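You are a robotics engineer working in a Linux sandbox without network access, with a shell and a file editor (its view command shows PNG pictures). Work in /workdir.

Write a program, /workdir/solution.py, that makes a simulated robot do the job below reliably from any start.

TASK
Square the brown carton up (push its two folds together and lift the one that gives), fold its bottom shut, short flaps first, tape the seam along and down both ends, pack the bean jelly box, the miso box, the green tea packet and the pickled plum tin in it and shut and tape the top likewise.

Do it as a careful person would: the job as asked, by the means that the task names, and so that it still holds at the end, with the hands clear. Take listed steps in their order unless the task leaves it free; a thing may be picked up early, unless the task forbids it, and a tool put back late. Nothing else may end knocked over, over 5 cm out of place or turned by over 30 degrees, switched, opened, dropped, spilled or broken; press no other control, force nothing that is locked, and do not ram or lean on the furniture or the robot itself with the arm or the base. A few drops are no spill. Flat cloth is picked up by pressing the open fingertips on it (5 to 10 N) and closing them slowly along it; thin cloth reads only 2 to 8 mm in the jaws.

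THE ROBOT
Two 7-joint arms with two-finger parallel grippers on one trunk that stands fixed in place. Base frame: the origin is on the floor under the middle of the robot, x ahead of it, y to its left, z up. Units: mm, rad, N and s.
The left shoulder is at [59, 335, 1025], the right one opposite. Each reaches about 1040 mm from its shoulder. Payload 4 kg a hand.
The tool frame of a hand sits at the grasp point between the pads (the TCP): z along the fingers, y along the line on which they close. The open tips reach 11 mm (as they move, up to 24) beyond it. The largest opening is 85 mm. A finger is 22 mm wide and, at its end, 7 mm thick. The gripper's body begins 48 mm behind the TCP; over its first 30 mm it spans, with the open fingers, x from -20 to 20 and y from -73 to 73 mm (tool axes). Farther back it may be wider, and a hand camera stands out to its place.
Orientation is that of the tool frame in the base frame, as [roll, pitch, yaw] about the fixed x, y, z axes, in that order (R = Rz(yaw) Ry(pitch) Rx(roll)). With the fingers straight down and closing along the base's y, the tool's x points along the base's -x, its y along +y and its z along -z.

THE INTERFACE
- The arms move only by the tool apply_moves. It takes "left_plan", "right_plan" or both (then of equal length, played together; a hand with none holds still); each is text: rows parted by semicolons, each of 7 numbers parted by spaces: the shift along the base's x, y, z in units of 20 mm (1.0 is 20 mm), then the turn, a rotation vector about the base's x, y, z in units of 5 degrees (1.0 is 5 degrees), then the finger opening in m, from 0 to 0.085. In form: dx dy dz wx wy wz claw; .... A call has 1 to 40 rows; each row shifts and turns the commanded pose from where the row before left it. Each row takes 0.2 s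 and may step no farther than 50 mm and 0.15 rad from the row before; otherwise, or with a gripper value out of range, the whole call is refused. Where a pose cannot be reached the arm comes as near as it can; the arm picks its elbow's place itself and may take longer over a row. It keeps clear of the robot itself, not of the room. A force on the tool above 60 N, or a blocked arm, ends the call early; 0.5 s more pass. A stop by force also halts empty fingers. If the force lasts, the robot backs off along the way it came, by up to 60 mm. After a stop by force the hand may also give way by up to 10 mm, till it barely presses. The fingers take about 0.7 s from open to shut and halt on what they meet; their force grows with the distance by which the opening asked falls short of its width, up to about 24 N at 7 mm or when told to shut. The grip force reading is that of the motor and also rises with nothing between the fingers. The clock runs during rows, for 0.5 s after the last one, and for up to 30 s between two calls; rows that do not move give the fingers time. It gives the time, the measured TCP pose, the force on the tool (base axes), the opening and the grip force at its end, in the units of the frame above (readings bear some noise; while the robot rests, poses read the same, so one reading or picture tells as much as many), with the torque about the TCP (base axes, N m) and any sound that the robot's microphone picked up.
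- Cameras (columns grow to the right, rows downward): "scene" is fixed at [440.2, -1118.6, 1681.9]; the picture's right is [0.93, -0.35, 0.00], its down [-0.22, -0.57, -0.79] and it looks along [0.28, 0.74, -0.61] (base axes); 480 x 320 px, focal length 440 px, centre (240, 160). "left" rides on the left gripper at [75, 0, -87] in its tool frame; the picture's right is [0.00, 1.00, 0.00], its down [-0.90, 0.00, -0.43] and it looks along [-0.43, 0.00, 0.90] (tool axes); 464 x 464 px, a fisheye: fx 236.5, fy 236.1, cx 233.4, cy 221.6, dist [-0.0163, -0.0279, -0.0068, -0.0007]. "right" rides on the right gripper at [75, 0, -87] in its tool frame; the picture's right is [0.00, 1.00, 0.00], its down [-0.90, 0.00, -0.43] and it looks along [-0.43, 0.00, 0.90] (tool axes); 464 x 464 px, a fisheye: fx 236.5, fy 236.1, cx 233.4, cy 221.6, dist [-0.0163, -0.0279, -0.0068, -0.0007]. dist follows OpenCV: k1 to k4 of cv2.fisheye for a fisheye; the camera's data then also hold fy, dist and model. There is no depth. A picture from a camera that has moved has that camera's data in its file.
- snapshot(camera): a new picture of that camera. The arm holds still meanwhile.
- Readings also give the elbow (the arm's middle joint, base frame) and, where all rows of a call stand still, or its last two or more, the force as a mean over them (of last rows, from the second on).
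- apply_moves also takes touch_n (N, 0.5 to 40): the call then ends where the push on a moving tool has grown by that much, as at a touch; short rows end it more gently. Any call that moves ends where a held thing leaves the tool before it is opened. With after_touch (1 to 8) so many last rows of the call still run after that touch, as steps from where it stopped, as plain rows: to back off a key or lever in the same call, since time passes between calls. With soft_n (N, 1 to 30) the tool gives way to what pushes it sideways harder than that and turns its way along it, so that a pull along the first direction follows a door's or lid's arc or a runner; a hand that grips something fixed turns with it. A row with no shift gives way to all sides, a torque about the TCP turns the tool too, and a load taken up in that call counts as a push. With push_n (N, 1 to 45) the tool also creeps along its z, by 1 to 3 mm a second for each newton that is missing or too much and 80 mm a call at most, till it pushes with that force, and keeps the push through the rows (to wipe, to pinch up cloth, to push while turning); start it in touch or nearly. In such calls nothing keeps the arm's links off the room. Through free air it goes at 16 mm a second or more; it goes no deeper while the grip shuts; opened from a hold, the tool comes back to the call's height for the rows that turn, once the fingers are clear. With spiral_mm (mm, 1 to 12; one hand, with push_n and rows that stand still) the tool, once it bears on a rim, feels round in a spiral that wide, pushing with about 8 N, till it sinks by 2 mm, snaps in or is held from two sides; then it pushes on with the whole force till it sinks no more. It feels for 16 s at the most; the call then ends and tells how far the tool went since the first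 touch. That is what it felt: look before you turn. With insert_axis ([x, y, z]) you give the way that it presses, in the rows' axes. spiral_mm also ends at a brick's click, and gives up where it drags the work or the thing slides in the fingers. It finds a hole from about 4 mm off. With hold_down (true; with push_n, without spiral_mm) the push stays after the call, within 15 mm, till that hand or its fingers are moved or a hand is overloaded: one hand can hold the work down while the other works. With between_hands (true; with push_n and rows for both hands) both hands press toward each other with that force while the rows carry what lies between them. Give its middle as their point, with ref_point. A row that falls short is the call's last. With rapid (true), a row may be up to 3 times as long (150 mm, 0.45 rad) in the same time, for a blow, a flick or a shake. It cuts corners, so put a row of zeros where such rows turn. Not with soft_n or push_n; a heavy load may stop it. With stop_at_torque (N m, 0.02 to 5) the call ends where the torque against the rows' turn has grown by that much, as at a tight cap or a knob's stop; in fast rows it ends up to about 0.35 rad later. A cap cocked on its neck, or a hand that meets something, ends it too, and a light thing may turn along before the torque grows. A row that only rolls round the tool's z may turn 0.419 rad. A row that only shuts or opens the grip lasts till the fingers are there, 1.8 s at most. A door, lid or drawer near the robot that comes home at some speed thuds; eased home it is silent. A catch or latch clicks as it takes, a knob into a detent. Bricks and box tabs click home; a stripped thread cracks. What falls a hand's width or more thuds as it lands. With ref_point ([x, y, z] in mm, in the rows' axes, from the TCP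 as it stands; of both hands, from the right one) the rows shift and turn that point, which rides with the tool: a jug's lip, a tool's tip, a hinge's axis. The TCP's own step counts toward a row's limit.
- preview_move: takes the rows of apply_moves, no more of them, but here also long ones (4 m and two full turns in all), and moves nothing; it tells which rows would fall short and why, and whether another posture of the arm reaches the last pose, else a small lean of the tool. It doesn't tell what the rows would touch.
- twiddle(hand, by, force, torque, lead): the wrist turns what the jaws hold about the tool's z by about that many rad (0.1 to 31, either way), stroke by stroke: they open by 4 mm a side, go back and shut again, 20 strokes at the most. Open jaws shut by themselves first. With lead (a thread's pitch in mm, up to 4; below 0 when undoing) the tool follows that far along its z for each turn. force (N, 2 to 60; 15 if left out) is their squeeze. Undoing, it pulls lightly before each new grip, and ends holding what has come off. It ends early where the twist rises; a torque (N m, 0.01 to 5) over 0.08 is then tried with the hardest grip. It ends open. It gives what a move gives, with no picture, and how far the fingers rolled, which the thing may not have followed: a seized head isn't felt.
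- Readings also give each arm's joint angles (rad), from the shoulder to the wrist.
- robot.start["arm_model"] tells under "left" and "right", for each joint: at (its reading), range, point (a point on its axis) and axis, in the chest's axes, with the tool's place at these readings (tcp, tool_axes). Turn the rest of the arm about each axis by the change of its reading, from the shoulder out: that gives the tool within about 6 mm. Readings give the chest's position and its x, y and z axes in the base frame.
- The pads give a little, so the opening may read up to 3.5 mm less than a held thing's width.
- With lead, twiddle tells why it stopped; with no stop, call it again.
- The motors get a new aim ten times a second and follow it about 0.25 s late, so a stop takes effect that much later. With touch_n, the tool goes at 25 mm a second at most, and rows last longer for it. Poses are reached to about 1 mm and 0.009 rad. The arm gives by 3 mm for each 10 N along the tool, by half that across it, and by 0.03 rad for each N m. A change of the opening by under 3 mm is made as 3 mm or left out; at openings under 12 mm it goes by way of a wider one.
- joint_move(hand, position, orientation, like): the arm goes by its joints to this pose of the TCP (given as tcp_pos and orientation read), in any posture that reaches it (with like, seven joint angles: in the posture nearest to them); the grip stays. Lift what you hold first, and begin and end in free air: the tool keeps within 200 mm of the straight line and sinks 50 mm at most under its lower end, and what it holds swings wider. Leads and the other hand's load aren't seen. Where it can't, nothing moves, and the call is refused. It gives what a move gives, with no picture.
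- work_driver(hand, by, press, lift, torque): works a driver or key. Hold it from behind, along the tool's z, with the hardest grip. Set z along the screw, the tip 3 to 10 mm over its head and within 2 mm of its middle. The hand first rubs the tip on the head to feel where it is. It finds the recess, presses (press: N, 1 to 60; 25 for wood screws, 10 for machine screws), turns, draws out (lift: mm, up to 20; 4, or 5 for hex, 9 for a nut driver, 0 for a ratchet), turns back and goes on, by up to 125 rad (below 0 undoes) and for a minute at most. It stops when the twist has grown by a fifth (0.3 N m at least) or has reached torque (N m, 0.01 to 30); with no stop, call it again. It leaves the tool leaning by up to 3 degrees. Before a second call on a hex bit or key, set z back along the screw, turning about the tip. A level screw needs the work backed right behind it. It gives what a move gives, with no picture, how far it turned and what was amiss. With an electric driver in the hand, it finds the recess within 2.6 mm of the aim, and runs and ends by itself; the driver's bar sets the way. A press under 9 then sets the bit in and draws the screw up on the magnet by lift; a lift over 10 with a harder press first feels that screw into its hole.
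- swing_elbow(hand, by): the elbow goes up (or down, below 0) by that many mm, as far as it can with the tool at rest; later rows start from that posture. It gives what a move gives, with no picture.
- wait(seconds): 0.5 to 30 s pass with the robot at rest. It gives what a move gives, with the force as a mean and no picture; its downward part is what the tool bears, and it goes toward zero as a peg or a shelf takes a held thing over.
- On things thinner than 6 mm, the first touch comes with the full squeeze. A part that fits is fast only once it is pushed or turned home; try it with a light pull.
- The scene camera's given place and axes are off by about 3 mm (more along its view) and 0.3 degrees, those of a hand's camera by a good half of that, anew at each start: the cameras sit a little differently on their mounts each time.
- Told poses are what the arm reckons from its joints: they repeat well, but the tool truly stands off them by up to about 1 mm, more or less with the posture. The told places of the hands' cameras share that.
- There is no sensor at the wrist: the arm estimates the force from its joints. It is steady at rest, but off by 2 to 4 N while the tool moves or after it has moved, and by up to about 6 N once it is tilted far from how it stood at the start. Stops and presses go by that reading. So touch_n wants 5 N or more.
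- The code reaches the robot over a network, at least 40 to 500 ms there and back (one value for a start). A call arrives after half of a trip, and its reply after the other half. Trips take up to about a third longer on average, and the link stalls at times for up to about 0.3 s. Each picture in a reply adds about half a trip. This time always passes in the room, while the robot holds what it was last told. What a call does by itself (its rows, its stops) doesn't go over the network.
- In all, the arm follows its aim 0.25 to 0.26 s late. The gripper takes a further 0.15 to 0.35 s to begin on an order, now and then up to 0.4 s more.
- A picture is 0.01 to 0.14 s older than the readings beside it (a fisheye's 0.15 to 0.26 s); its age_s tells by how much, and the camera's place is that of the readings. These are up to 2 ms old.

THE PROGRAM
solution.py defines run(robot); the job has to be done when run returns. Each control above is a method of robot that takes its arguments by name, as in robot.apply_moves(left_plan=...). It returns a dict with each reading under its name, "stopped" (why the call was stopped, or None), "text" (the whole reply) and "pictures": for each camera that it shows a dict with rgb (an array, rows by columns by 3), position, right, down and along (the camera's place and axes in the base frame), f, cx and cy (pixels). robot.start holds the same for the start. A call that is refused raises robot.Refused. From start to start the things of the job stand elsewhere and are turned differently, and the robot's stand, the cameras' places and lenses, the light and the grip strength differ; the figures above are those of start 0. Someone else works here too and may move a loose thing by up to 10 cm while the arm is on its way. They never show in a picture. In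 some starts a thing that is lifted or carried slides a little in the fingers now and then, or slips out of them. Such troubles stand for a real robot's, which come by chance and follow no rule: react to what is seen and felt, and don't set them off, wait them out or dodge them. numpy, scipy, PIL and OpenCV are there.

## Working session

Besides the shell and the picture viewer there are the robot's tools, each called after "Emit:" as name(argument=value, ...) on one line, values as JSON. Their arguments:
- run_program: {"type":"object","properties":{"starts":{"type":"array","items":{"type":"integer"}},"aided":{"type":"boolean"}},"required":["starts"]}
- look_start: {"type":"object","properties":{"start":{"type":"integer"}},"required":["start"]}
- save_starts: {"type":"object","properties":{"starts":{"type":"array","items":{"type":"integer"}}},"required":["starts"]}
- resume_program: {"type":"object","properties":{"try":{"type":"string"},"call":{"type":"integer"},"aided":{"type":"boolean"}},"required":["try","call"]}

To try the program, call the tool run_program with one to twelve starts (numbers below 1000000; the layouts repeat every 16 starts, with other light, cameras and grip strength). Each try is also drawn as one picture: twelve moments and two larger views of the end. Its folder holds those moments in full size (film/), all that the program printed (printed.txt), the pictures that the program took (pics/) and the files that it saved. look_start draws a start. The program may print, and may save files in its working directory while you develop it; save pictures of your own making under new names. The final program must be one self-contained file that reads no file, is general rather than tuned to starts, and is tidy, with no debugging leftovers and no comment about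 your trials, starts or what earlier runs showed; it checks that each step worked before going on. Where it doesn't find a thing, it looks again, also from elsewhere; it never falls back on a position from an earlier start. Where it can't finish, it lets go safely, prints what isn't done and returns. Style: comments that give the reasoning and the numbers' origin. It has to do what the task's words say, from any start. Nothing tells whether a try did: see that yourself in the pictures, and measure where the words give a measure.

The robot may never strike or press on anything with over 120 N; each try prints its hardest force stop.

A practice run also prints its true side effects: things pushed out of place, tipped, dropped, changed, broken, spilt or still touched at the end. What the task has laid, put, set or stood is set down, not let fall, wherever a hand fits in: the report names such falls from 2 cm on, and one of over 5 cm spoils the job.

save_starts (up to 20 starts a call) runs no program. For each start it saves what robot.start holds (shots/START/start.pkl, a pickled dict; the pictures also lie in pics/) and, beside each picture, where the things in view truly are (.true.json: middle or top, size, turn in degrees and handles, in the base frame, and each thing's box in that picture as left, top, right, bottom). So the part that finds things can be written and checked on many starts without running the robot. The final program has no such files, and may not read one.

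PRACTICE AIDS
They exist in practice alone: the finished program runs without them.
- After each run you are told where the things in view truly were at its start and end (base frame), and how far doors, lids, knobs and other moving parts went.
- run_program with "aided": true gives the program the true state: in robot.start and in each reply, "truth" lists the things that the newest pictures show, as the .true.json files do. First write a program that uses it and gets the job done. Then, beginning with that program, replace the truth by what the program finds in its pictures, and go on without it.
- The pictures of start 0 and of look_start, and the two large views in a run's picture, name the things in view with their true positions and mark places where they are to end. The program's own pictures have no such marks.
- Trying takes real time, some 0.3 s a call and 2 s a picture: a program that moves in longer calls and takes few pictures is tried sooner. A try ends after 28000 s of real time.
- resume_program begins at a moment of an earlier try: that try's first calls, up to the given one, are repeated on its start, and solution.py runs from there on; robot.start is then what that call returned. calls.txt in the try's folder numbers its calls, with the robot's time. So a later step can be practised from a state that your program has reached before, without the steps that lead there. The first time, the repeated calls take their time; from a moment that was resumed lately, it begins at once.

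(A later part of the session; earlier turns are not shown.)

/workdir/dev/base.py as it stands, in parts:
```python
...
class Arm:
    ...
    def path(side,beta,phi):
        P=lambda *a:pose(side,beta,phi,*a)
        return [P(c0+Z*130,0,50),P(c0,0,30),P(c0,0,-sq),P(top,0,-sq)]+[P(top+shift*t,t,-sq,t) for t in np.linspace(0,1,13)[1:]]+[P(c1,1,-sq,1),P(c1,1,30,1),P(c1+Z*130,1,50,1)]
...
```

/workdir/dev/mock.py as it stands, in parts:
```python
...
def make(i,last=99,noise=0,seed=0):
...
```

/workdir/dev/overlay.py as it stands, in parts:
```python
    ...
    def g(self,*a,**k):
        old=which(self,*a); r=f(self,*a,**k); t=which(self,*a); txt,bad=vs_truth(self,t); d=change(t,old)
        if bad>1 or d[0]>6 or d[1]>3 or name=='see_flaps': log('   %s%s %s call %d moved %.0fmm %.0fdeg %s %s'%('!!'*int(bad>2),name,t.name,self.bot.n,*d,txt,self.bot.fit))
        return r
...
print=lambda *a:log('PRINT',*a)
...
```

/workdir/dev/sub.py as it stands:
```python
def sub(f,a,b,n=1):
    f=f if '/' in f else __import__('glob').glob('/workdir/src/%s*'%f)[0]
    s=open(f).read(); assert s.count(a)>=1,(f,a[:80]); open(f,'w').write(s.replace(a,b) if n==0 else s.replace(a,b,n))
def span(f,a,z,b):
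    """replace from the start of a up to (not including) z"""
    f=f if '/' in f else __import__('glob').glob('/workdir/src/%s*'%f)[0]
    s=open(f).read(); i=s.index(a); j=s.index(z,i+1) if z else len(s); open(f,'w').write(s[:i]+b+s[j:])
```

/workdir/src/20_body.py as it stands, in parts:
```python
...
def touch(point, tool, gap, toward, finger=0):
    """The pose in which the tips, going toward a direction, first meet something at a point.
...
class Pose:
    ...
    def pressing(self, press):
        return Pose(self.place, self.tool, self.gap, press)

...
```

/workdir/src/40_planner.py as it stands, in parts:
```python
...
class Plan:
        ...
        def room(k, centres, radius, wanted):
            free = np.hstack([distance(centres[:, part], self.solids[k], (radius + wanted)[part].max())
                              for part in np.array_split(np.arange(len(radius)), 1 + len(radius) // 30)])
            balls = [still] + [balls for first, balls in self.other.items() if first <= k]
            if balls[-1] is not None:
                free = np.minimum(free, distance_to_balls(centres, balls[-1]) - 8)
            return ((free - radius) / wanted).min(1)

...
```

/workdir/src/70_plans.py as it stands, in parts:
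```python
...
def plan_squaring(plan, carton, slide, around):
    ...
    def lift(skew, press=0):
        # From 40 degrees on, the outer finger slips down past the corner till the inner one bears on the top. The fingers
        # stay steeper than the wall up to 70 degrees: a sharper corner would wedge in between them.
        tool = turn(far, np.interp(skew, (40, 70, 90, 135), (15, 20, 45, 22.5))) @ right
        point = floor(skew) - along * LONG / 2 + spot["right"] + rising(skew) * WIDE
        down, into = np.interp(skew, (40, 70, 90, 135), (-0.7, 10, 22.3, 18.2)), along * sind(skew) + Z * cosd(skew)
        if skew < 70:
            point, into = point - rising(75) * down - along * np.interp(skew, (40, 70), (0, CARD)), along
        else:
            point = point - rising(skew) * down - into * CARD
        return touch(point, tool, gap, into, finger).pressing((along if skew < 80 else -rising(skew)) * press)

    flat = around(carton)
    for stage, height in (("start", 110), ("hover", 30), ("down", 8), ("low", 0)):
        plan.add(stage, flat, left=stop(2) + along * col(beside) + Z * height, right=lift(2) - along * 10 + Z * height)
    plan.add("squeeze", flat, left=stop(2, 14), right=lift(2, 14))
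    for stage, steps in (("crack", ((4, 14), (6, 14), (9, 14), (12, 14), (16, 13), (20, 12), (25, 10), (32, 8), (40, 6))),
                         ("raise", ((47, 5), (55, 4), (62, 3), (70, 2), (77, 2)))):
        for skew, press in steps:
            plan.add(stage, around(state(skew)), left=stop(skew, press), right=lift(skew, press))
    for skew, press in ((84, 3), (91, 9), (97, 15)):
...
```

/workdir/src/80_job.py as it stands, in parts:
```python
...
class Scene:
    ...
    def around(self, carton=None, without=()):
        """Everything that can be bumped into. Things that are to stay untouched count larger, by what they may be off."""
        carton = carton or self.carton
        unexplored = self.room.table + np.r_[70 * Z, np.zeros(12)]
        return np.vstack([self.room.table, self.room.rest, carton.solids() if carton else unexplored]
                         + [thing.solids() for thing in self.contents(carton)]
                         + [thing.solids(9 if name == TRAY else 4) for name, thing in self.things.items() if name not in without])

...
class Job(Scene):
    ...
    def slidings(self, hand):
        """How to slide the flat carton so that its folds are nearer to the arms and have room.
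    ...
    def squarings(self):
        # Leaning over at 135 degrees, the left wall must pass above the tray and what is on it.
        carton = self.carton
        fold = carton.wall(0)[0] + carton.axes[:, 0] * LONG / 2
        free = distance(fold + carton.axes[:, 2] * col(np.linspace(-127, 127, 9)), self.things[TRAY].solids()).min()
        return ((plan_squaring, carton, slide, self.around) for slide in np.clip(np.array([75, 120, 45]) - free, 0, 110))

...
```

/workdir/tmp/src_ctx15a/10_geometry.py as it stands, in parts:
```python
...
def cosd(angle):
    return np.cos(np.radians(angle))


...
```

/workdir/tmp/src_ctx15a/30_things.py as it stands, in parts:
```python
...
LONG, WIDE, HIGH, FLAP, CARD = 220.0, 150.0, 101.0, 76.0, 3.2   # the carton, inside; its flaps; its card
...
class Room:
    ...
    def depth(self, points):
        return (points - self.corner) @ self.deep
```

```bash
cd /workdir; for i in 11 10 13; do sed -n '/^== 2/,/^== 3/p' tmp/mock$i.txt | cut -c1-200 | head -14; done
```

```text
== 2 square the carton  call 0  t=0
 PLAN FAIL square the carton ['0.10>0.10>0.11>0.11>0.11', '0.11>0.12>0.12>0.12>0.12', '0.11>0.11>0.11>0.12>0.11']
      why: 0.11 r raise19 [ -7 -21  18] s17 ; 0.28 l crack10 [  7  55 -63] s30 ; 0.33 l ease start0[-0.2  0.7  0.5  1.6 -0.6  1.  -2.9]
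      why: 0.12 r raise19 [-7 22 -5] s20 ; 0.32 r ease crack11[ 0.5  1.2 -0.2  1.  -1.6  0.1  1.6] ; 0.40 l crack10 [ 87 -12 -91] s30
      why: 0.11 r raise19 [ -7 -21  18] s17 ; 0.37 l crack10 [ 87 -12 -91] s30 ; 0.58 r ease squeeze6[ 0.5  1.3 -0.1  1.  -1.7  0.2  1.6]
 plan slide the carton =1.00 1.00 0s ['l az-143 ln11']
 PLAN FAIL square the carton ['0.11>0.11>0.11>0.11>0.12', '0.09>0.11>0.11>0.11>0.11', '0.11>0.11>0.11>0.11>0.11']
      why: 0.12 r raise19 [-7 22 -5] s20 ; 0.22 r ease raise18[ 0.5  1.  -0.3  1.3 -2.   0.1  1.9] ; 0.56 l raise18 [  7 -40 -45] s29
      why: 0.11 r raise19 [-7 22 -5] s20 ; 0.54 r ease raise18[ 0.5  1.  -0.2  1.2 -1.7  0.2  1.6] ; 0.57 l crack10 [  87  -12 -107] s31
      why: 0.11 r raise19 [-7 22 -5] s20 ; 0.26 r ease raise18[ 0.5  1.  -0.2  1.3 -2.1  0.1  1.9] ; 0.53 l upright23 [-42 -15 -93] s14
 plan slide the carton =1.00 1.00 1s ['l az-134 ln0']
 PLAN FAIL square the carton ['0.11>0.11>0.11>0.10>0.12', '0.12>0.12>0.12>0.12>0.12', '0.10>0.10>0.11>0.12>0.12']
      why: 0.12 r raise19 [-7 22 -5] s20 ; 0.63 l crack10 [ 87  12 -91] s32 ; 0.80 r ease back39[ 0.5  1.  -0.3  1.3 -1.9  0.2  1.8]
      why: 0.12 r raise19 [ -7 -21  18] s17 ; 0.35 l crack9 [ 70  12 -90] s34 ; 0.42 l ease crack9[-1.1  0.9 -0.6  2.2 -1.   0.1 -0.8]
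== 2 square the carton  call 0  t=0
 PLAN FAIL square the carton ['0.08>0.11>0.13>0.13>0.13', '0.12>0.12>0.12>0.12>0.12', '0.09>0.13>0.13>0.12>0.13']
      why: 0.13 r raise19 [ -7 -21   7] s17 ; 0.21 l crack10 link3 s1 ; 0.22 l ease raise20[-0.9  0.9 -0.7  2.2 -1.1 -0.1 -1. ]
      why: 0.12 r raise19 [ -7 -21   7] s17 ; 0.19 r reach back43 ; 0.37 l crack9 [  7  25 -27] s33
      why: 0.13 r raise19 [ -7 -21  18] s17 ; 0.13 l raise17 [ -7  55 -63] s35 ; 0.18 l ease start0[ 0.4  0.5  1.1  2.2 -0.9  0.9 -3. ]
 plan slide the carton =1.00 1.00 1s ['l az59 ln0']
 PLAN FAIL square the carton ['0.11>0.11>0.11>0.13>0.10', '0.10>0.12>0.12>0.12>0.13', '0.12>0.12>0.12>0.12>0.13']
      why: 0.10 r raise19 [ -7 -21   7] s17 ; 0.10 l ease let go26[-1.2  0.7 -0.9  2.4 -0.1  0.  -2. ] ; 0.18 l reach crack12
      why: 0.13 r raise19 [ -7 -21  18] s17 ; 0.45 l reach let go27 ; 0.63 l upright23 [  7  55 -63] s14
      why: 0.13 r raise19 [ -7 -21  18] s17 ; 0.53 l ease let go32[-1.   0.1 -0.2  2.2 -0.7  1.  -1.3] ; 0.58 l reach let go25
 plan slide the carton =1.00 1.00 1s ['l az-127 ln0']
 plan square the carton =0.32 0.25>0.25>0.27>0.27>0.27>0.27 0.13>0.11>0.13>0.13>0.13 0.22>0.32>0.32>0.32>0.32>0.32 19s ['l az135 ln43', 'r az-64 ln44']
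      why: 0.32 r reach leave48 ; 0.33 r raise19 [ -7 -21  18] s17 ; 0.40 l reach let go24
      joints of left off plan by 0.25 [-0.41, 0.19, 0.72, 2.31, -0.9, 1.21, 0.86] [-0.62, 0.17, 0.47, 2.31, -0.88, 1.16, 0.82]
== 2 square the carton  call 0  t=0
 PLAN FAIL square the carton ['0.13>0.13>0.13>0.13>0.13', '0.11>0.12>0.12>0.13>0.14', '0.09>0.09>0.09>0.10>0.10']
      why: 0.13 r raise19 [  7 -22  -5] s20 ; 0.21 l raise18 [  7  25 -27] s29 ; 0.22 r ease back39[ 0.3  1.2 -0.8  1.2  1.8  0.1  1.6]
      why: 0.14 r raise19 [ 7 21 18] s17 ; 0.18 r ease beyond35[ 0.2  1.2 -0.8  1.3  1.4  0.1  2. ] ; 0.20 l crack9 [ 87 -12 -91] s31
      why: 0.10 r raise19 [ 7 21 18] s17 ; 0.15 r ease beyond35[ 0.4  1.1 -0.7  1.2  1.4  0.   1.8] ; 0.25 l raise18 [  7  25 -27] s29
 plan slide the carton =1.00 1.00 0s ['l az-128 ln6']
 PLAN FAIL square the carton ['0.13>0.13>0.13>0.13>0.12', '0.08>0.10>0.10>0.11>0.12', '0.12>0.12>0.10>0.10>0.12']
      why: 0.12 r raise19 [ -7 -21  18] s17 ; 0.13 l reach let go27 ; 0.22 l ease crack7[-0.5  0.7 -0.4  2.2  0.6  0.1 -1.3]
      why: 0.12 r raise19 [-7 22 -5] s20 ; 0.16 r ease back38[ 0.1  1.1 -0.8  1.4 -1.3  0.   1.7] ; 0.17 l ease let go28[-1.2  0.7 -1.   2.3 -0.9 -0.1 -1.3]
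      why: 0.12 l ease crack8[-0.7  0.8 -0.6  2.3 -0.5 -0.  -1.6] ; 0.12 r raise19 [-7 22 -5] s20 ; 0.26 r ease beyond35[ 0.1  1.2 -1.   1.5 -1.2 -0.1  1.7]
 plan slide the carton =1.00 1.00 1s ['l az-130 ln4']
 PLAN FAIL square the carton ['0.11>0.11>0.12>0.12>0.13', '0.12>0.12>0.12>0.12>0.12', '0.08>0.19>0.19>0.19>0.20>0.20']
      why: 0.13 r raise19 [ -7 -21  18] s17 ; 0.16 l upright23 [-42  15 -93] s14 ; 0.59 r ease back41[ 0.   1.1 -0.8  1.6 -1.7  0.2  1.9]
      why: 0.12 r raise19 [ -7 -21   7] s17 ; 0.13 r ease beyond34[-0.   1.1 -0.9  1.5 -1.9  0.   2.3] ; 0.16 l ease let go26[-0.8  0.6 -0.7  2.3 -1.   0.  -1.1]
```

```bash
cd /workdir; python3 - <<'E'
import sys; sys.path.insert(0,'dev')
from sub import *
span('70','''        point = floor(skew) - along * LONG / 2 + spot["right"] + rising(skew) * WIDE''','    flat = around(carton)','''        corner = floor(skew) - along * LONG / 2 + spot["right"] + rising(skew) * WIDE
        down, out = (np.interp(skew, (40, 70, 90, 135), mm) for mm in ((-0.7, 9.3, 22.3, 18.2), (0, CARD, CARD, CARD)))
        point = corner - rising(max(skew, 70)) * down - rising(max(skew, 70) + 90) * out
        return touch(point, tool, gap, along, finger).pressing((along if skew < 80 else -rising(skew)) * press)

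''')
E
python3 - <<'E'
import numpy as np
sind=lambda a:np.sin(np.radians(a)); cosd=lambda a:np.cos(np.radians(a))
r=lambda s:np.array([-cosd(s),sind(s)])
print(r(90+90), 'into', np.array([sind(90),cosd(90)]), r(70+90), np.array([sind(70),cosd(70)]))
E
timeout 570 python3 dev/mock.py 11,13,10,5 7
```

```text
[1.0000000e+00 1.2246468e-16] into [1.000000e+00 6.123234e-17] [0.93969262 0.34202014] [0.93969262 0.34202014]
11 spot [630.6 270.8 740. ] -30.0 SLID | == END call 125 t=333 {'rip': 39, 'snap': 1} (43s)
13 spot [607.1 222.2 740. ] -30.0 SLID | == END call 122 t=326 {'rip': 39, 'snap': 1} (38s)
10 spot [607.2 221.9 740. ] -30.0  | FAILED 3 stand the carton bottom up call 17 NoWay('no way to turn the carton')  (9s)
      PLAN FAIL turn the carton ['-4.15>-0.47>-0.46>-0.86', 'reach', '-1.31>-0.89>-0.89', 'reach']
           why: -0.29 r reach start0 ; -0.08 r ease start0[ 0.4  1.7 -2.7 -0.   1.3  1.1 -0. ] ; 0.08 l reach near1
           why: right reach 0 ; left reach 240
           why: -0.89 r turn8 [ 70 -12 -90] s21 ; -0.37 r reach start0 ; -0.18 r ease near1[0.4 1.7 2.7 0.  2.2 1.1 3.1]
           why: right reach 0 ; left reach 290
 5 spot [ 605.2 -130.   740. ] -45.0 SLID | == END call 133 t=354 {'rip': 39, 'snap': 1} (34s)
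```

```bash
cd /workdir; cat > tmp/d1.py <<'E'
import sys; sys.path.insert(0,'/workdir/dev')
from mock import *
for i in range(16):
    G,r=make(i,1); G['run'](r); j=G['JOB'][0]; c=j.carton; a=j.bot.arms; n=G['norm']; lv=G['level']
    f={h:c.centre+c.axes[:,0]*185*G['SIDE'][h] for h in a}
    sl=[o[2] for o in j.squarings()]
    o=j.slidings('left')[0]; g=o[3]
    print(i,'centre',{h:int(n(lv(c.centre-a[h].shoulder))) for h in a},'folds',{h:int(n(lv(f[h]-a[h].shoulder))) for h in a},np.round(sl),'depth %d'%j.room.depth(c.centre),o[0].__name__,np.round(g.centre-c.centre)[:2],round(G['bearing'](g.axes[:,2])-G['bearing'](c.axes[:,2])))
E
python3 tmp/d1.py; grep -A3 "^== 3" runs/072_start506/log.txt runs/072_start507/log.txt runs/072_start509/log.txt runs/065_start410/log.txt | cut -c1-200 | grep plan
```

```text
0 centre {'left': 809, 'right': 663} folds {'left': 766, 'right': 582} [ 69. 110.  39.] depth 208 plan_shift [-88. -19.] 0
1 centre {'left': 781, 'right': 610} folds {'left': 714, 'right': 547} [ 6. 51.  0.] depth 157 plan_slide [-39.   9.] 0
2 centre {'left': 795, 'right': 594} folds {'left': 722, 'right': 538} [17. 62.  0.] depth 150 plan_slide [-39.  10.] 0
3 centre {'left': 1034, 'right': 437} folds {'left': 1003, 'right': 439} [53. 98. 23.] depth 169 plan_slide [-54.  59.] 24
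4 centre {'left': 739, 'right': 635} folds {'left': 659, 'right': 580} [ 1. 46.  0.] depth 165 plan_slide [-40.   3.] 0
5 centre {'left': 802, 'right': 661} folds {'left': 683, 'right': 662} [ 63. 108.  33.] depth 211 plan_slide [-106.  -30.] 6
6 centre {'left': 780, 'right': 620} folds {'left': 706, 'right': 565} [ 64. 109.  34.] depth 166 plan_slide [-77. -21.] 21
7 centre {'left': 807, 'right': 640} folds {'left': 703, 'right': 621} [14. 59.  0.] depth 187 plan_slide [-40.   0.] 0
8 centre {'left': 981, 'right': 400} folds {'left': 983, 'right': 363} [37. 82.  7.] depth 181 plan_slide [-37.  59.] 21
9 centre {'left': 827, 'right': 633} folds {'left': 704, 'right': 640} [20. 65.  0.] depth 193 plan_slide [-40.   2.] -6
10 centre {'left': 549, 'right': 849} folds {'left': 392, 'right': 905} [ 72. 110.  42.] depth 167 plan_slide [-25. -55.] -3
11 centre {'left': 625, 'right': 922} folds {'left': 539, 'right': 905} [36. 81.  6.] depth 193 plan_slide [-31. -39.] 0
12 centre {'left': 1028, 'right': 412} folds {'left': 1026, 'right': 398} [21. 66.  0.] depth 191 plan_slide [-52.  97.] 18
13 centre {'left': 621, 'right': 876} folds {'left': 494, 'right': 896} [30. 75.  0.] depth 194 plan_slide [-46. -65.] 9
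14 centre {'left': 812, 'right': 639} folds {'left': 715, 'right': 614} [28. 73.  0.] depth 188 plan_slide [-70.   5.] 18
15 centre {'left': 843, 'right': 657} folds {'left': 753, 'right': 629} [24. 69.  0.] depth 213 plan_slide [-40.   3.] 3
runs/072_start506/log.txt- plan turn the carton =0.77 0.43>0.60>0.61>0.75>0.75>0.77 16s ['l az99 ln52', 'r az-93 ln79']
runs/072_start507/log.txt- plan turn the carton =1.00 0.05>0.53>0.53>0.72>1.00 10s ['l az107 ln54', 'r az-102 ln75']
runs/072_start509/log.txt- plan turn the carton =1.00 -0.21>0.49>0.54>0.56>0.57>0.60 reach 0.89>1.00 11s ['l az118 ln51', 'r az-106 ln72']
runs/065_start410/log.txt- plan turn the carton =0.86 0.22>0.86>0.86 16s ['l az97 ln51', 'r az-94 ln76']
```

```bash
cd /workdir; ls; wc -l src/*.py
```

```text
__pycache__
dev
pics
runs
shots
solution.py
src
start0
tmp
   147 src/10_geometry.py
   192 src/20_body.py
   187 src/30_things.py
   246 src/40_planner.py
   157 src/50_motion.py
   254 src/60_vision.py
   467 src/70_plans.py
   767 src/80_job.py
    11 src/90_run.py
  2428 total
```

```bash
cd /workdir; cat src/80_job.py | sed -n 1,420p
```

```text
# ---------------------------------------------------------------------------------------
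# Knowing where things are
# ---------------------------------------------------------------------------------------

class Scene:
    """Where everything is thought to be, and the looking that keeps that true."""

    def __init__(self, robot):
        self.bot = Bot(robot)
        self.greys = dict.fromkeys(HANDS, GREY)
        self.room = self.carton = None
        self.things = {}    # by name, what lies about
        self.packed = {}    # by name, what is in the carton, in the carton's own frame
        self.grip = None    # while the right hand has the gun: the tool's place and axes in the gun's frame
        self.busy = set()   # the hands that hold flaps down
        self.taken = None   # the name of what has been picked up and not yet put down, and the hand

    def contents(self, carton=None):
        carton = carton or self.carton
        return [thing.turned(carton.axes, carton.centre + carton.axes @ thing.centre) for thing in self.packed.values()]

    def around(self, carton=None, without=()):
        """Everything that can be bumped into. Things that are to stay untouched count larger, by what they may be off."""
        carton = carton or self.carton
        unexplored = self.room.table + np.r_[70 * Z, np.zeros(12)]
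        return np.vstack([self.room.table, self.room.rest, carton.solids() if carton else unexplored]
                         + [thing.solids() for thing in self.contents(carton)]
                         + [thing.solids(9 if name == TRAY else 4) for name, thing in self.things.items() if name not in without])

    def nearest(self, point):
        """The hands, the one with the shorter way to a point first."""
        return sorted(HANDS, key=lambda h: norm(self.bot.arms[h].shoulder - point))

    def view(self, hand):
        self.bot.call("snapshot", camera=hand)
        return View(self.bot.last["pictures"][hand], np.vstack([self.bot.balls(h, False) for h in HANDS]), self.greys[hand])

    def look_at(self, hand, target, turned=0):
        """Takes a hand to where it sees a point from as high above as it can."""
        bot, solids = self.bot, self.around()
        home = bearing(bot.arms[hand].shoulder - target) + turned
        looks = ((plan_look, bot, hand, target, solids, bot.told[hand].gap, (300, 420), (home - 50, home + 50), (0, lean)) for lean in (20, 45, 65))
        bot.begin(best_plan(bot, "look", looks), solids)

    def stand_back(self, hand, postures=()):
        """Takes a hand to where it sees the carton, clear of the other arm as that is now and in these postures."""
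        bot, solids = self.bot, self.around()
        other = np.vstack([bot.balls(OTHER[hand])] + [bot.arms[OTHER[hand]].balls(q, 85) for q in postures])
        look = (clear_of, other, plan_look, bot, hand, self.carton.centre, solids, bot.told[hand].gap)
        bot.begin(best_plan(bot, "stand back", [look]), solids)

    def hiding(self, name):
        """The blocks that may hide a thing."""
        others = [self.carton, *self.contents(), *self.things.values()]
        return np.vstack([NOTHING] + [thing.solids() for thing in others if thing and thing.name not in (name, TRAY)])

    def search(self, guesses, views, reach=120, swing=30):
        """Finds a thing near one of some guesses; where these views don't show it, free hands look again from elsewhere.

        Gives the thing, and whether the hands could stay where they were.
        """
        name, centre = guesses[0].name, guesses[0].centre
        hands = [h for h in self.nearest(centre) if h not in self.busy | self.bot.carrying]
        for again, turned in enumerate((0, 60, -60, 0, 120, None)):
            thing, fit = find(views, guesses, self.hiding(name), reach + 40 * again, min(swing + 30 * again, 180), self.bot.random)
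            # It takes less to show that a thing is where it was.
            if fit.convincing(0.33 if near(thing, guesses[0]) else 0.44 - 0.015 * again):
                return thing, not again
            if turned is None or not hands:
                raise Trouble("I could not find the " + name)
            hand = hands[again // 3 % len(hands)]
            with contextlib.suppress(NoWay):
                self.look_at(hand, centre, turned)
            views = [self.view(hand)]

    def review(self, views, but):
        """Looks at whatever else lies near the hands. Tells whether all of it is still where it was, within what plans allow."""
        still = True
        for name, thing in self.things.items():
            if name not in (but, *(self.taken or ())) and min(distance(self.bot.place(h), thing.solids()) for h in HANDS) < 170:
                seen, fit = find(views, [thing], self.hiding(name), 110, 30, self.bot.random)
                if fit.convincing(0.55):
                    self.things[name], still = seen, still and near(seen, thing, 14, 180 if name == TIN else 10)
        return still

    def survey(self):
        """The tray is looked for on the table's left third, the carton on its middle and the gun on its right."""
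        room = self.room = find_room([View(picture) for picture in self.bot.robot.start["pictures"].values()])
        at = lambda left, depth=180: room.corner + room.deep * col(depth) + room.leftward * col(left)
        for hand, left in zip(HANDS, (-330, -950)):
            self.look_at(hand, at(left))
        views, random = [], self.bot.random
        for hand in HANDS:
            view = self.view(hand)
            self.greys[hand] = view.grey(at(random.uniform(-1350, -20, 3000), random.uniform(30, 400, 3000)))
            views.append(view.against(self.greys[hand]))
        # Flat cartons lie with their bottom flaps toward the packer.
        flat = Carton(at(-650), np.column_stack([room.leftward, Z, room.deep]), 2).resting()
        carton = self.search([flat], views, 250, 50)[0]
        for name, left, swing in ((GUN, -950, 90), (TRAY, -330, 90)):
            self.things[name] = self.search([Thing(name, at(left), turn(Z, room.yaw)).resting()], views, 250, swing)[0]
        for name in GOODS:
            guess = Thing(name, self.things[TRAY].centre, self.things[TRAY].axes).resting(TABLE + TRAY_FLOOR)
            self.things[name] = self.search([guess], views, 120, 90)[0]
        self.carton = carton

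    def see_carton(self, *rivals):
        """Looks where the carton is, or whether one of these rival states is nearer the truth.

        Tells whether the hands, and the things beside them, have stayed where they were.
        """
        views = [self.view(h) for h in HANDS]
        if not self.busy:
            self.carton, stayed = self.search([self.carton, *rivals], views)
            return stayed and self.review(views, "carton")
        # Held down, it can't have gone far; and the hands that hold it may see next to nothing of it.
        carton, fit = find(views, [self.carton], NOTHING, 10, 4, self.bot.random)
        if fit.convincing() and near(carton, self.carton, 40, 15):
            self.carton = carton
        return True

    def see_flaps(self, walls, searched=False):
        """Measures how far some upper flaps are folded."""
        views = [self.view(h) for h in HANDS]
        for wall in walls:
            state = lambda n: self.carton.folded(wall, n[3]).moved(n * (1, 1, 1, 0))
            fits = [Fit(views, lambda n: state(n).looks(), Carton.colours, (0, 0, 0, angle), (5, 5, 3, 7), NOTHING, self.bot.random)
                    for angle in range(0, 91, 10)]
            # Without clear evidence to the contrary, the flap is where it should be.
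            best = max(fits, key=lambda f: f.worth - min(abs(f.numbers[3] - self.carton.flaps[1, wall]) / 4, 5))
            if best.convincing():
                self.carton = state(best.numbers)
            elif not searched:      # the whole carton may have slid
                self.see_carton(self.carton.folded(walls, 10))
                return self.see_flaps(walls, True)

    def see_thing(self, name, hand):
        """The same for any other thing."""
        views = [self.view(hand)]
        self.things[name], stayed = self.search([self.things[name]], views, swing=45)
        return stayed and self.review(views, name)

    def note_packed(self, thing):
        axes = self.carton.axes
        self.packed[thing.name], self.taken = thing.turned(axes.T, (thing.centre - self.carton.centre) @ axes), None
        del self.things[thing.name]

    def find_fallen(self, name, hand):
        """What has slipped out of a hand may lie on any side: on the table, on the tray, or in the carton."""
        carton, below = self.carton, self.bot.place(hand)
        sides = [np.eye(3), turn(X, 90), turn(X, -90) if name == GUN else turn(Y, 90), turn(X, 180)][:3 + (name in (GUN, TIN))]
        self.things.pop(name, None)
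        if name != GUN and (np.abs((below - carton.centre) @ carton.axes)[:2] < (LONG / 2, WIDE / 2)).all():
            guesses = [Thing(name, below, side).resting(carton.centre[2] - HIGH / 2 + SUNK) for side in sides]
            self.things[name], fit = find([self.view(h) for h in HANDS], guesses, self.hiding(name), 80, 180, self.bot.random)
            return self.note_packed(self.things[name])
        with contextlib.suppress(NoWay):
            self.look_at(hand, level(below, TABLE))
        guesses = [Thing(name, below, side).resting(TABLE + TRAY_FLOOR / 2 * (name != GUN)) for side in sides]
        self.things[name] = self.search(guesses, [self.view(hand)], 200, 180)[0]

    def hold_gun(self, grip):
        """Notes how the right hand holds the gun, or (None) that it doesn't."""
        self.grip = grip
        self.bot.arms["right"].load = (np.zeros((0, 5)) if grip is None
                                       else np.hstack([(GUN_BALLS[:, :3] - grip[0]) @ grip[1], GUN_BALLS[:, 3:]]))

    def see_grip(self):
        """Between the pads the gun can slide two ways and pivot. Tells whether its roller is still where it was."""
        place, tool, grip, view = self.bot.place("right"), self.bot.tool("right"), self.grip, self.view("right")
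        slid = lambda n: (grip[0] + vec(n[0], 0, n[1]), turn(Y, n[2]) @ grip[1])

        def gun(held):
            return Thing(GUN, place - tool @ held[1].T @ held[0], tool @ held[1].T)

        fits = [Fit([view], lambda n: gun(slid(n)).looks(), gun(grip).colours, (along, 0, pivot), (5, 5, 4), NOTHING, self.bot.random)
                for pivot in range(-32, 33, 8) for along in (-20, 0, 20)]
        best = max(fits, key=lambda f: f.worth - norm(f.numbers) / 4)
        if best.support < 0.45:
            raise Trouble("the tape gun is not in the hand as it should be")
        self.hold_gun(slid(best.numbers))
        roller = [held.centre + held.axes @ ROLLER for held in (gun(grip), gun(self.grip))]
        return norm(roller[1] - roller[0]) < 5


# ---------------------------------------------------------------------------------------
# The job
# ---------------------------------------------------------------------------------------

class Job(Scene):
    def __init__(self, robot):
        super().__init__(robot)
        self.spot = self.seam = None        # where the carton is worked on, and its seam's bearing
        self.folds, self.holding = {}, None     # each hand's plan for its long flap; the left hand's pose on both
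        self.gun_home = self.gun_taken = None   # where the gun belongs, if it was slid nearer, and where it was picked up

    def plan(self, what, plans, idle):
        """The best of some plans. If the idle hand leaves no way, it is planned without, and then stands back farther."""
        try:
            return best_plan(self.bot, what, plans())
        except NoWay:
            if not idle:
                raise
        plan = best_plan(self.bot, what, [(clear_of, self.bot.balls(idle)[:1], *option) for option in plans()])
        self.stand_back(idle, plan.joints[OTHER[idle]][::2])
        return plan

    def prepare(self, what, plans, name="carton", hand=None, idle=None):
        """Plans a step and goes to its start. There, and again just above a thing, it looks whether that has been moved."""
        def unmoved():
            stayed = self.see_thing(name, hand) if hand else self.see_carton()
            return stayed and plan.follow(planned, self.things.get(name, self.carton))

        for _ in range(5):
            planned, plan = self.things.get(name, self.carton), self.plan(what, plans, idle)
            self.bot.begin(plan, self.around())
            if unmoved():
                if "hover" not in plan.stages:
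                    return plan
                self.bot.play(plan, "hover")
                if unmoved():
                    return plan
        raise Trouble("the %s kept moving" % name)

    def check_squeeze(self, leftward, least, most):
        """Whether something between the hands holds them apart, by so many mm more than they were told."""
        bot = self.bot
        return least < sum(SIDE[h] * (bot.place(h) - bot.told[h].place) @ leftward for h in HANDS) < most

    def check_there(self, hand, slack):
        """Whether nothing keeps a hand more than slack mm from where it was told to be."""
        return norm(self.bot.place(hand) - self.bot.told[hand].place) < slack

    def check_height(self, hand, least, most):
        """Whether a hand is kept so many mm higher than it was told to be."""
        return least < (self.bot.place(hand) - self.bot.told[hand].place)[2] < most

    def check_gap(self, hand, width):
        return -4.5 < self.bot.gap(hand) - width < 3

    def take(self, plan, stage, name, hand, width):
        """Goes down round a thing, feeling for anything in the way, and grips it."""
        bot = self.bot
        if not bot.play(plan, stage, step=8, touch_n=9):
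            bot.grip(**{hand: 0})
            self.taken = name, hand
            if self.check_gap(hand, width):
                return
        raise Trouble("the fingers did not get hold of the " + name)

    def choose_spot(self):
        """Where the standing carton is worked on, and which way its seam runs.

        It has to stand on the table, clear of tray and gun, within both arms' reach; and the right
        wrist's straight way of 510 mm while taping has to stay in the ring that the wrist can reach.
        The left arm must get past the right shoulder to where its wrist is as it folds its long flap.
        """
        room, arms = self.room, self.bot.arms
        depth, left, seam = (a.ravel() for a in np.meshgrid(np.arange(100, 260, 10), np.arange(-1300, -200, 10), np.arange(-60, 21, 3)))
        centre = room.corner + room.deep * col(depth) + room.leftward * col(left)
        far, across = heading(seam), heading(seam + 90)
        outline = centre[:, None] + np.stack([far * a * LONG / 2 + across * b * WIDE / 2
                                              for a in (-1, 0, 1) for b in (-1, 0, 1)], 1)
        wrist = [centre + far * a - across * 268 + Z * z - arms["right"].shoulder
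                 for a, z in ((170, 480), (-200, 480), (-390, 290))]
        handle = centre[:, None] - far[:, None] * col([280, 330, 380]) + Z * 250
        span = {h: norm(level(centre - arms[h].shoulder)) for h in HANDS}
        passing = np.cross(arms["right"].shoulder - arms["left"].shoulder, unit(level(centre + across * 205 - arms["left"].shoulder)))[:, 2]
        scores = np.array([(room.depth(outline).min(1) + 35) / 20, (distance(outline, self.things[TRAY].solids()).min(1) - 15) / 35,
                           (distance(outline + Z * 30, self.things[GUN].solids()).min(1) - 30) / 50, (distance(handle, room.rest).min(1) - 20) / 30,
                           (REACH[1] - norm(wrist[0])) / 40, (np.minimum(norm(wrist[1]), norm(wrist[2])) - REACH[0]) / 42,
                           (distance(wrist[2] + arms["right"].shoulder, room.rest) - 42) / 22, (passing - 290) / 22])
        merit = (np.minimum(scores.min(0), 1) - np.maximum(span["left"], span["right"] - 80) / 300
                 - np.maximum(span["left"] - 560, 0) * (span["left"] < span["right"] - 150) / 1500 - np.abs(seam + 30) / 300)
        self.spot, self.seam = centre[merit.argmax()], float(seam[merit.argmax()])

    def slidings(self, hand):
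        """How to slide the flat carton so that its folds are nearer to the arms and have room.

        A push on its far edge can turn it, but takes it only 15 degrees aside; farther aside, it has to be drawn.
        """
        carton, room = self.carton, self.room
        length, yaw, slip = (a.ravel() for a in np.meshgrid(np.arange(40, 170, 10), np.arange(-36, 37, 3), np.r_[-10:11:5, -90:91:15]))
        drawn = np.abs(slip) > 15
        start = bearing(carton.axes[:, 2])
        way = -heading(start + yaw / 2 + slip) * col(length)

        def at(t, along, far):
            return carton.centre + way * t + heading(start + yaw * t + 90) * along + heading(start + yaw * t) * far

        half = (LONG + WIDE) / 2
        sides = lambda t: np.stack([at(t, a, f) for a in (-half, half) for f in np.linspace(-1, 1, 9) * (HIGH / 2 + FLAP)], 1)
        beside = np.vstack([self.things[TRAY].solids(), self.things[GUN].solids()])
        gaps = [distance(sides(t), beside).min(1) for t in (0.3, 0.6, 1)]
        folds = {h: at(1, half * SIDE[h], 0) for h in HANDS}
        # An arm that leans by 30 degrees reaches 860 mm over the table; a turn takes 3 mm of way for each degree.
        scores = ([(930 - norm(level(folds[h] - self.bot.arms[h].shoulder))) / 70 for h in HANDS]
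                  + [(room.depth(folds[h]) - 45) / 8 for h in HANDS]
                  + [(distance(folds[h], beside) - 20) / 40 for h in HANDS]
                  + [gaps[0] / 10, gaps[1] / 15, gaps[2] / 28])
        possible = (3 * np.abs(yaw) <= length * ~drawn) & (room.depth(carton.centre + way) > 45)
        merit = np.minimum(1, np.min(scores, 0)) - length / 800 - np.abs(yaw) / 300 - np.minimum(np.abs(slip), 30) / 150
        best = np.where(possible, merit, -np.inf).argmax()
        goal = carton.turned(turn(Z, yaw[best]), carton.centre + way[best])
        return [(plan_shift if drawn[best] else plan_slide, hand, carton, goal, self.around)]

    def squarings(self):
        # Leaning over at 135 degrees, the left wall must pass above the tray and what is on it.
        carton = self.carton
        fold = carton.wall(0)[0] + carton.axes[:, 0] * LONG / 2
        free = distance(fold + carton.axes[:, 2] * col(np.linspace(-127, 127, 9)), self.things[TRAY].solids()).min()
        return ((plan_squaring, carton, slide, self.around) for slide in np.clip(np.array([75, 120, 45]) - free, 0, 110))

    def slide_carton(self):
        bot, hand = self.bot, self.nearest(self.carton.centre)[0]
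        self.stand_back(OTHER[hand])
        plan = self.prepare("slide the carton", lambda: self.slidings(hand), idle=OTHER[hand])
        bot.play(plan, "down", step=8)
        bot.play(plan, "push", step=6, angle=0.03)
        bot.play(plan, "leave")
        self.carton = plan.outcome()
        self.see_carton()

    def lift_fold(self, higher):
        """Pushes the flat carton's folds together and lifts the one that gives, with the right tips so many mm higher than usual."""
        bot = self.bot
        plan, leftward = self.prepare("square the carton", self.squarings), self.carton.axes[:, 0]
        bot.play(plan, "down")
        bot.play(plan, "low", step=4)
        if not all(self.check_there(h, 4) for h in HANDS):
            bot.retreat()
            raise NoWay("something lies beside the carton's folds")
        # Heights count to a millimetre here, so the arms' own small misses are made up for. The left tips may graze the table.
        shift = {h: Z * (bot.told[h].place[2] - bot.place(h)[2] + more) for h, more in zip(HANDS, (-1.2, higher))}
        # A carton that is lifted without opening stays 22 mm longer than one that has opened to 40 degrees;
        # left tips that ride up over their fold rise by its 5 mm.
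        for stage, least, most in (("squeeze", 14, 40), ("crack", 3, 18), ("raise", -4, 16)):
            bot.play(plan, stage, shift=shift, step=3, angle=0.06)
            if not (self.check_squeeze(leftward, least, most) and self.check_height("left", -9, 3.5)):
                bot.retreat()
                return
        bot.play(plan, "upright", step=7, angle=0.06)
        bot.play(plan, "let go", step=25)
        bot.play(plan, "beyond", step=8)
        bot.call("wait", seconds=15)    # card creeps: the creases take their set only after some seconds
        bot.play(plan, "back", step=8)
        bot.play(plan, "leave")
        flat, self.carton = self.carton, plan.outcome().but(skew=88).resting()
        self.see_carton(flat)

    def square(self):
        """A tip that is too high passes over the fold, one that is too low gives it no lever: so other heights are tried.

        Where the hands can't get at both folds, the carton is slid first.
        """
        heights = [0, -1.3, 1.3, -2.6, 0]
        for _ in range(8):
            if self.carton.skew > 70 or not heights:
                break
            try:
                self.lift_fold(heights[0])
                del heights[0]
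            except NoWay:
                self.slide_carton()
        if self.carton.skew < 70:
            raise Trouble("the carton's fold did not give")

    def quarter_turn(self, index, end):
        """Turns the carton about one of its axes (by index) toward having its end (+1 or -1) up."""
        def plans():
            carton = self.carton
            axis = carton.axes[:, index] * np.sign(carton.axes[:, index] @ heading(self.room.yaw / 2 + 90))
            senses = [s for s in (1, -1) if (turn(axis, 90 * s) @ carton.axes[:, 2])[2] * end > -0.5]
            wanted = wrap(self.seam + 90 * index - bearing(axis), 180)
            for yaw, spot in ((np.clip(wanted, -25, 25), self.spot), (0, carton.centre)):
                for driver, sense in itertools.product(self.nearest(carton.centre), senses):
                    yield (plan_quarter_turn, carton, axis, sense, driver, yaw, spot, self.around)

        plan = self.prepare("turn the carton", plans)
        self.bot.play(plan, "near")
        self.bot.play(plan, "take", step=5)
        self.bot.play(plan, "turn", step=12, angle=0.07)
        self.bot.play(plan, "set", step=5)
        self.bot.play(plan, "leave")
        unturned, self.carton = self.carton, plan.outcome()
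        self.see_carton(unturned.but(centre=level(self.carton.centre, unturned.centre[2])))

    def stand(self, end):
        """Turns the carton till its end (+1 or -1, in its present frame) is up."""
        for _ in range(5):
            upright = self.carton.axes[2]
            if upright[2] * end > 0.7:
                return
            self.quarter_turn(0 if abs(upright[1]) > 0.7 else 1, end)
        raise Trouble("the carton would not turn")

    def put_in_place(self):
        """Draws the standing carton to the spot, its seam the right way; and sets it square, unless tape does that."""
        def plans():
            carton = self.carton
            upright = [i for i in range(4) if carton.flaps[1, i] < 15]
            for yaw in sorted((self.seam, self.seam + 180), key=lambda a: abs(wrap(a - bearing(carton.axes[:, 0])))):
                goal = carton.turned(turn(Z, yaw - bearing(carton.axes[:, 0])), level(self.spot, carton.centre[2]))
                for wall in sorted(upright, key=lambda i: norm(carton.wall(i)[0] - bot.arms[hand].shoulder) + 100 * (i % 2)):
                    walls = {hand: wall, OTHER[hand]: (wall + 2) % 4} if both else {hand: wall}
                    yield plan_drag, walls, carton, goal.but(skew=90) if both else goal, self.around

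        bot, leeway = self.bot, 2.2 + 2 * (self.carton.flaps[1, [1, 3]].min() > 45)     # from 5 degrees on, short flaps bind
        for attempt in range(5):
            self.carton = self.carton.facing(self.seam)
            off, turned = norm(level(self.carton.centre - self.spot)), abs(bearing(self.carton.axes[:, 0]) - self.seam)
            askew = self.carton.flaps[0].min() < 45 and abs(self.carton.skew - 90) > leeway + attempt / 4
            if off < 14 and turned < 4 and not askew:
                return
            both = askew and off < 40 and turned < 12
            hand = self.nearest(self.spot)[1 if both else 0]
            if not both:
                self.stand_back(OTHER[hand])
```

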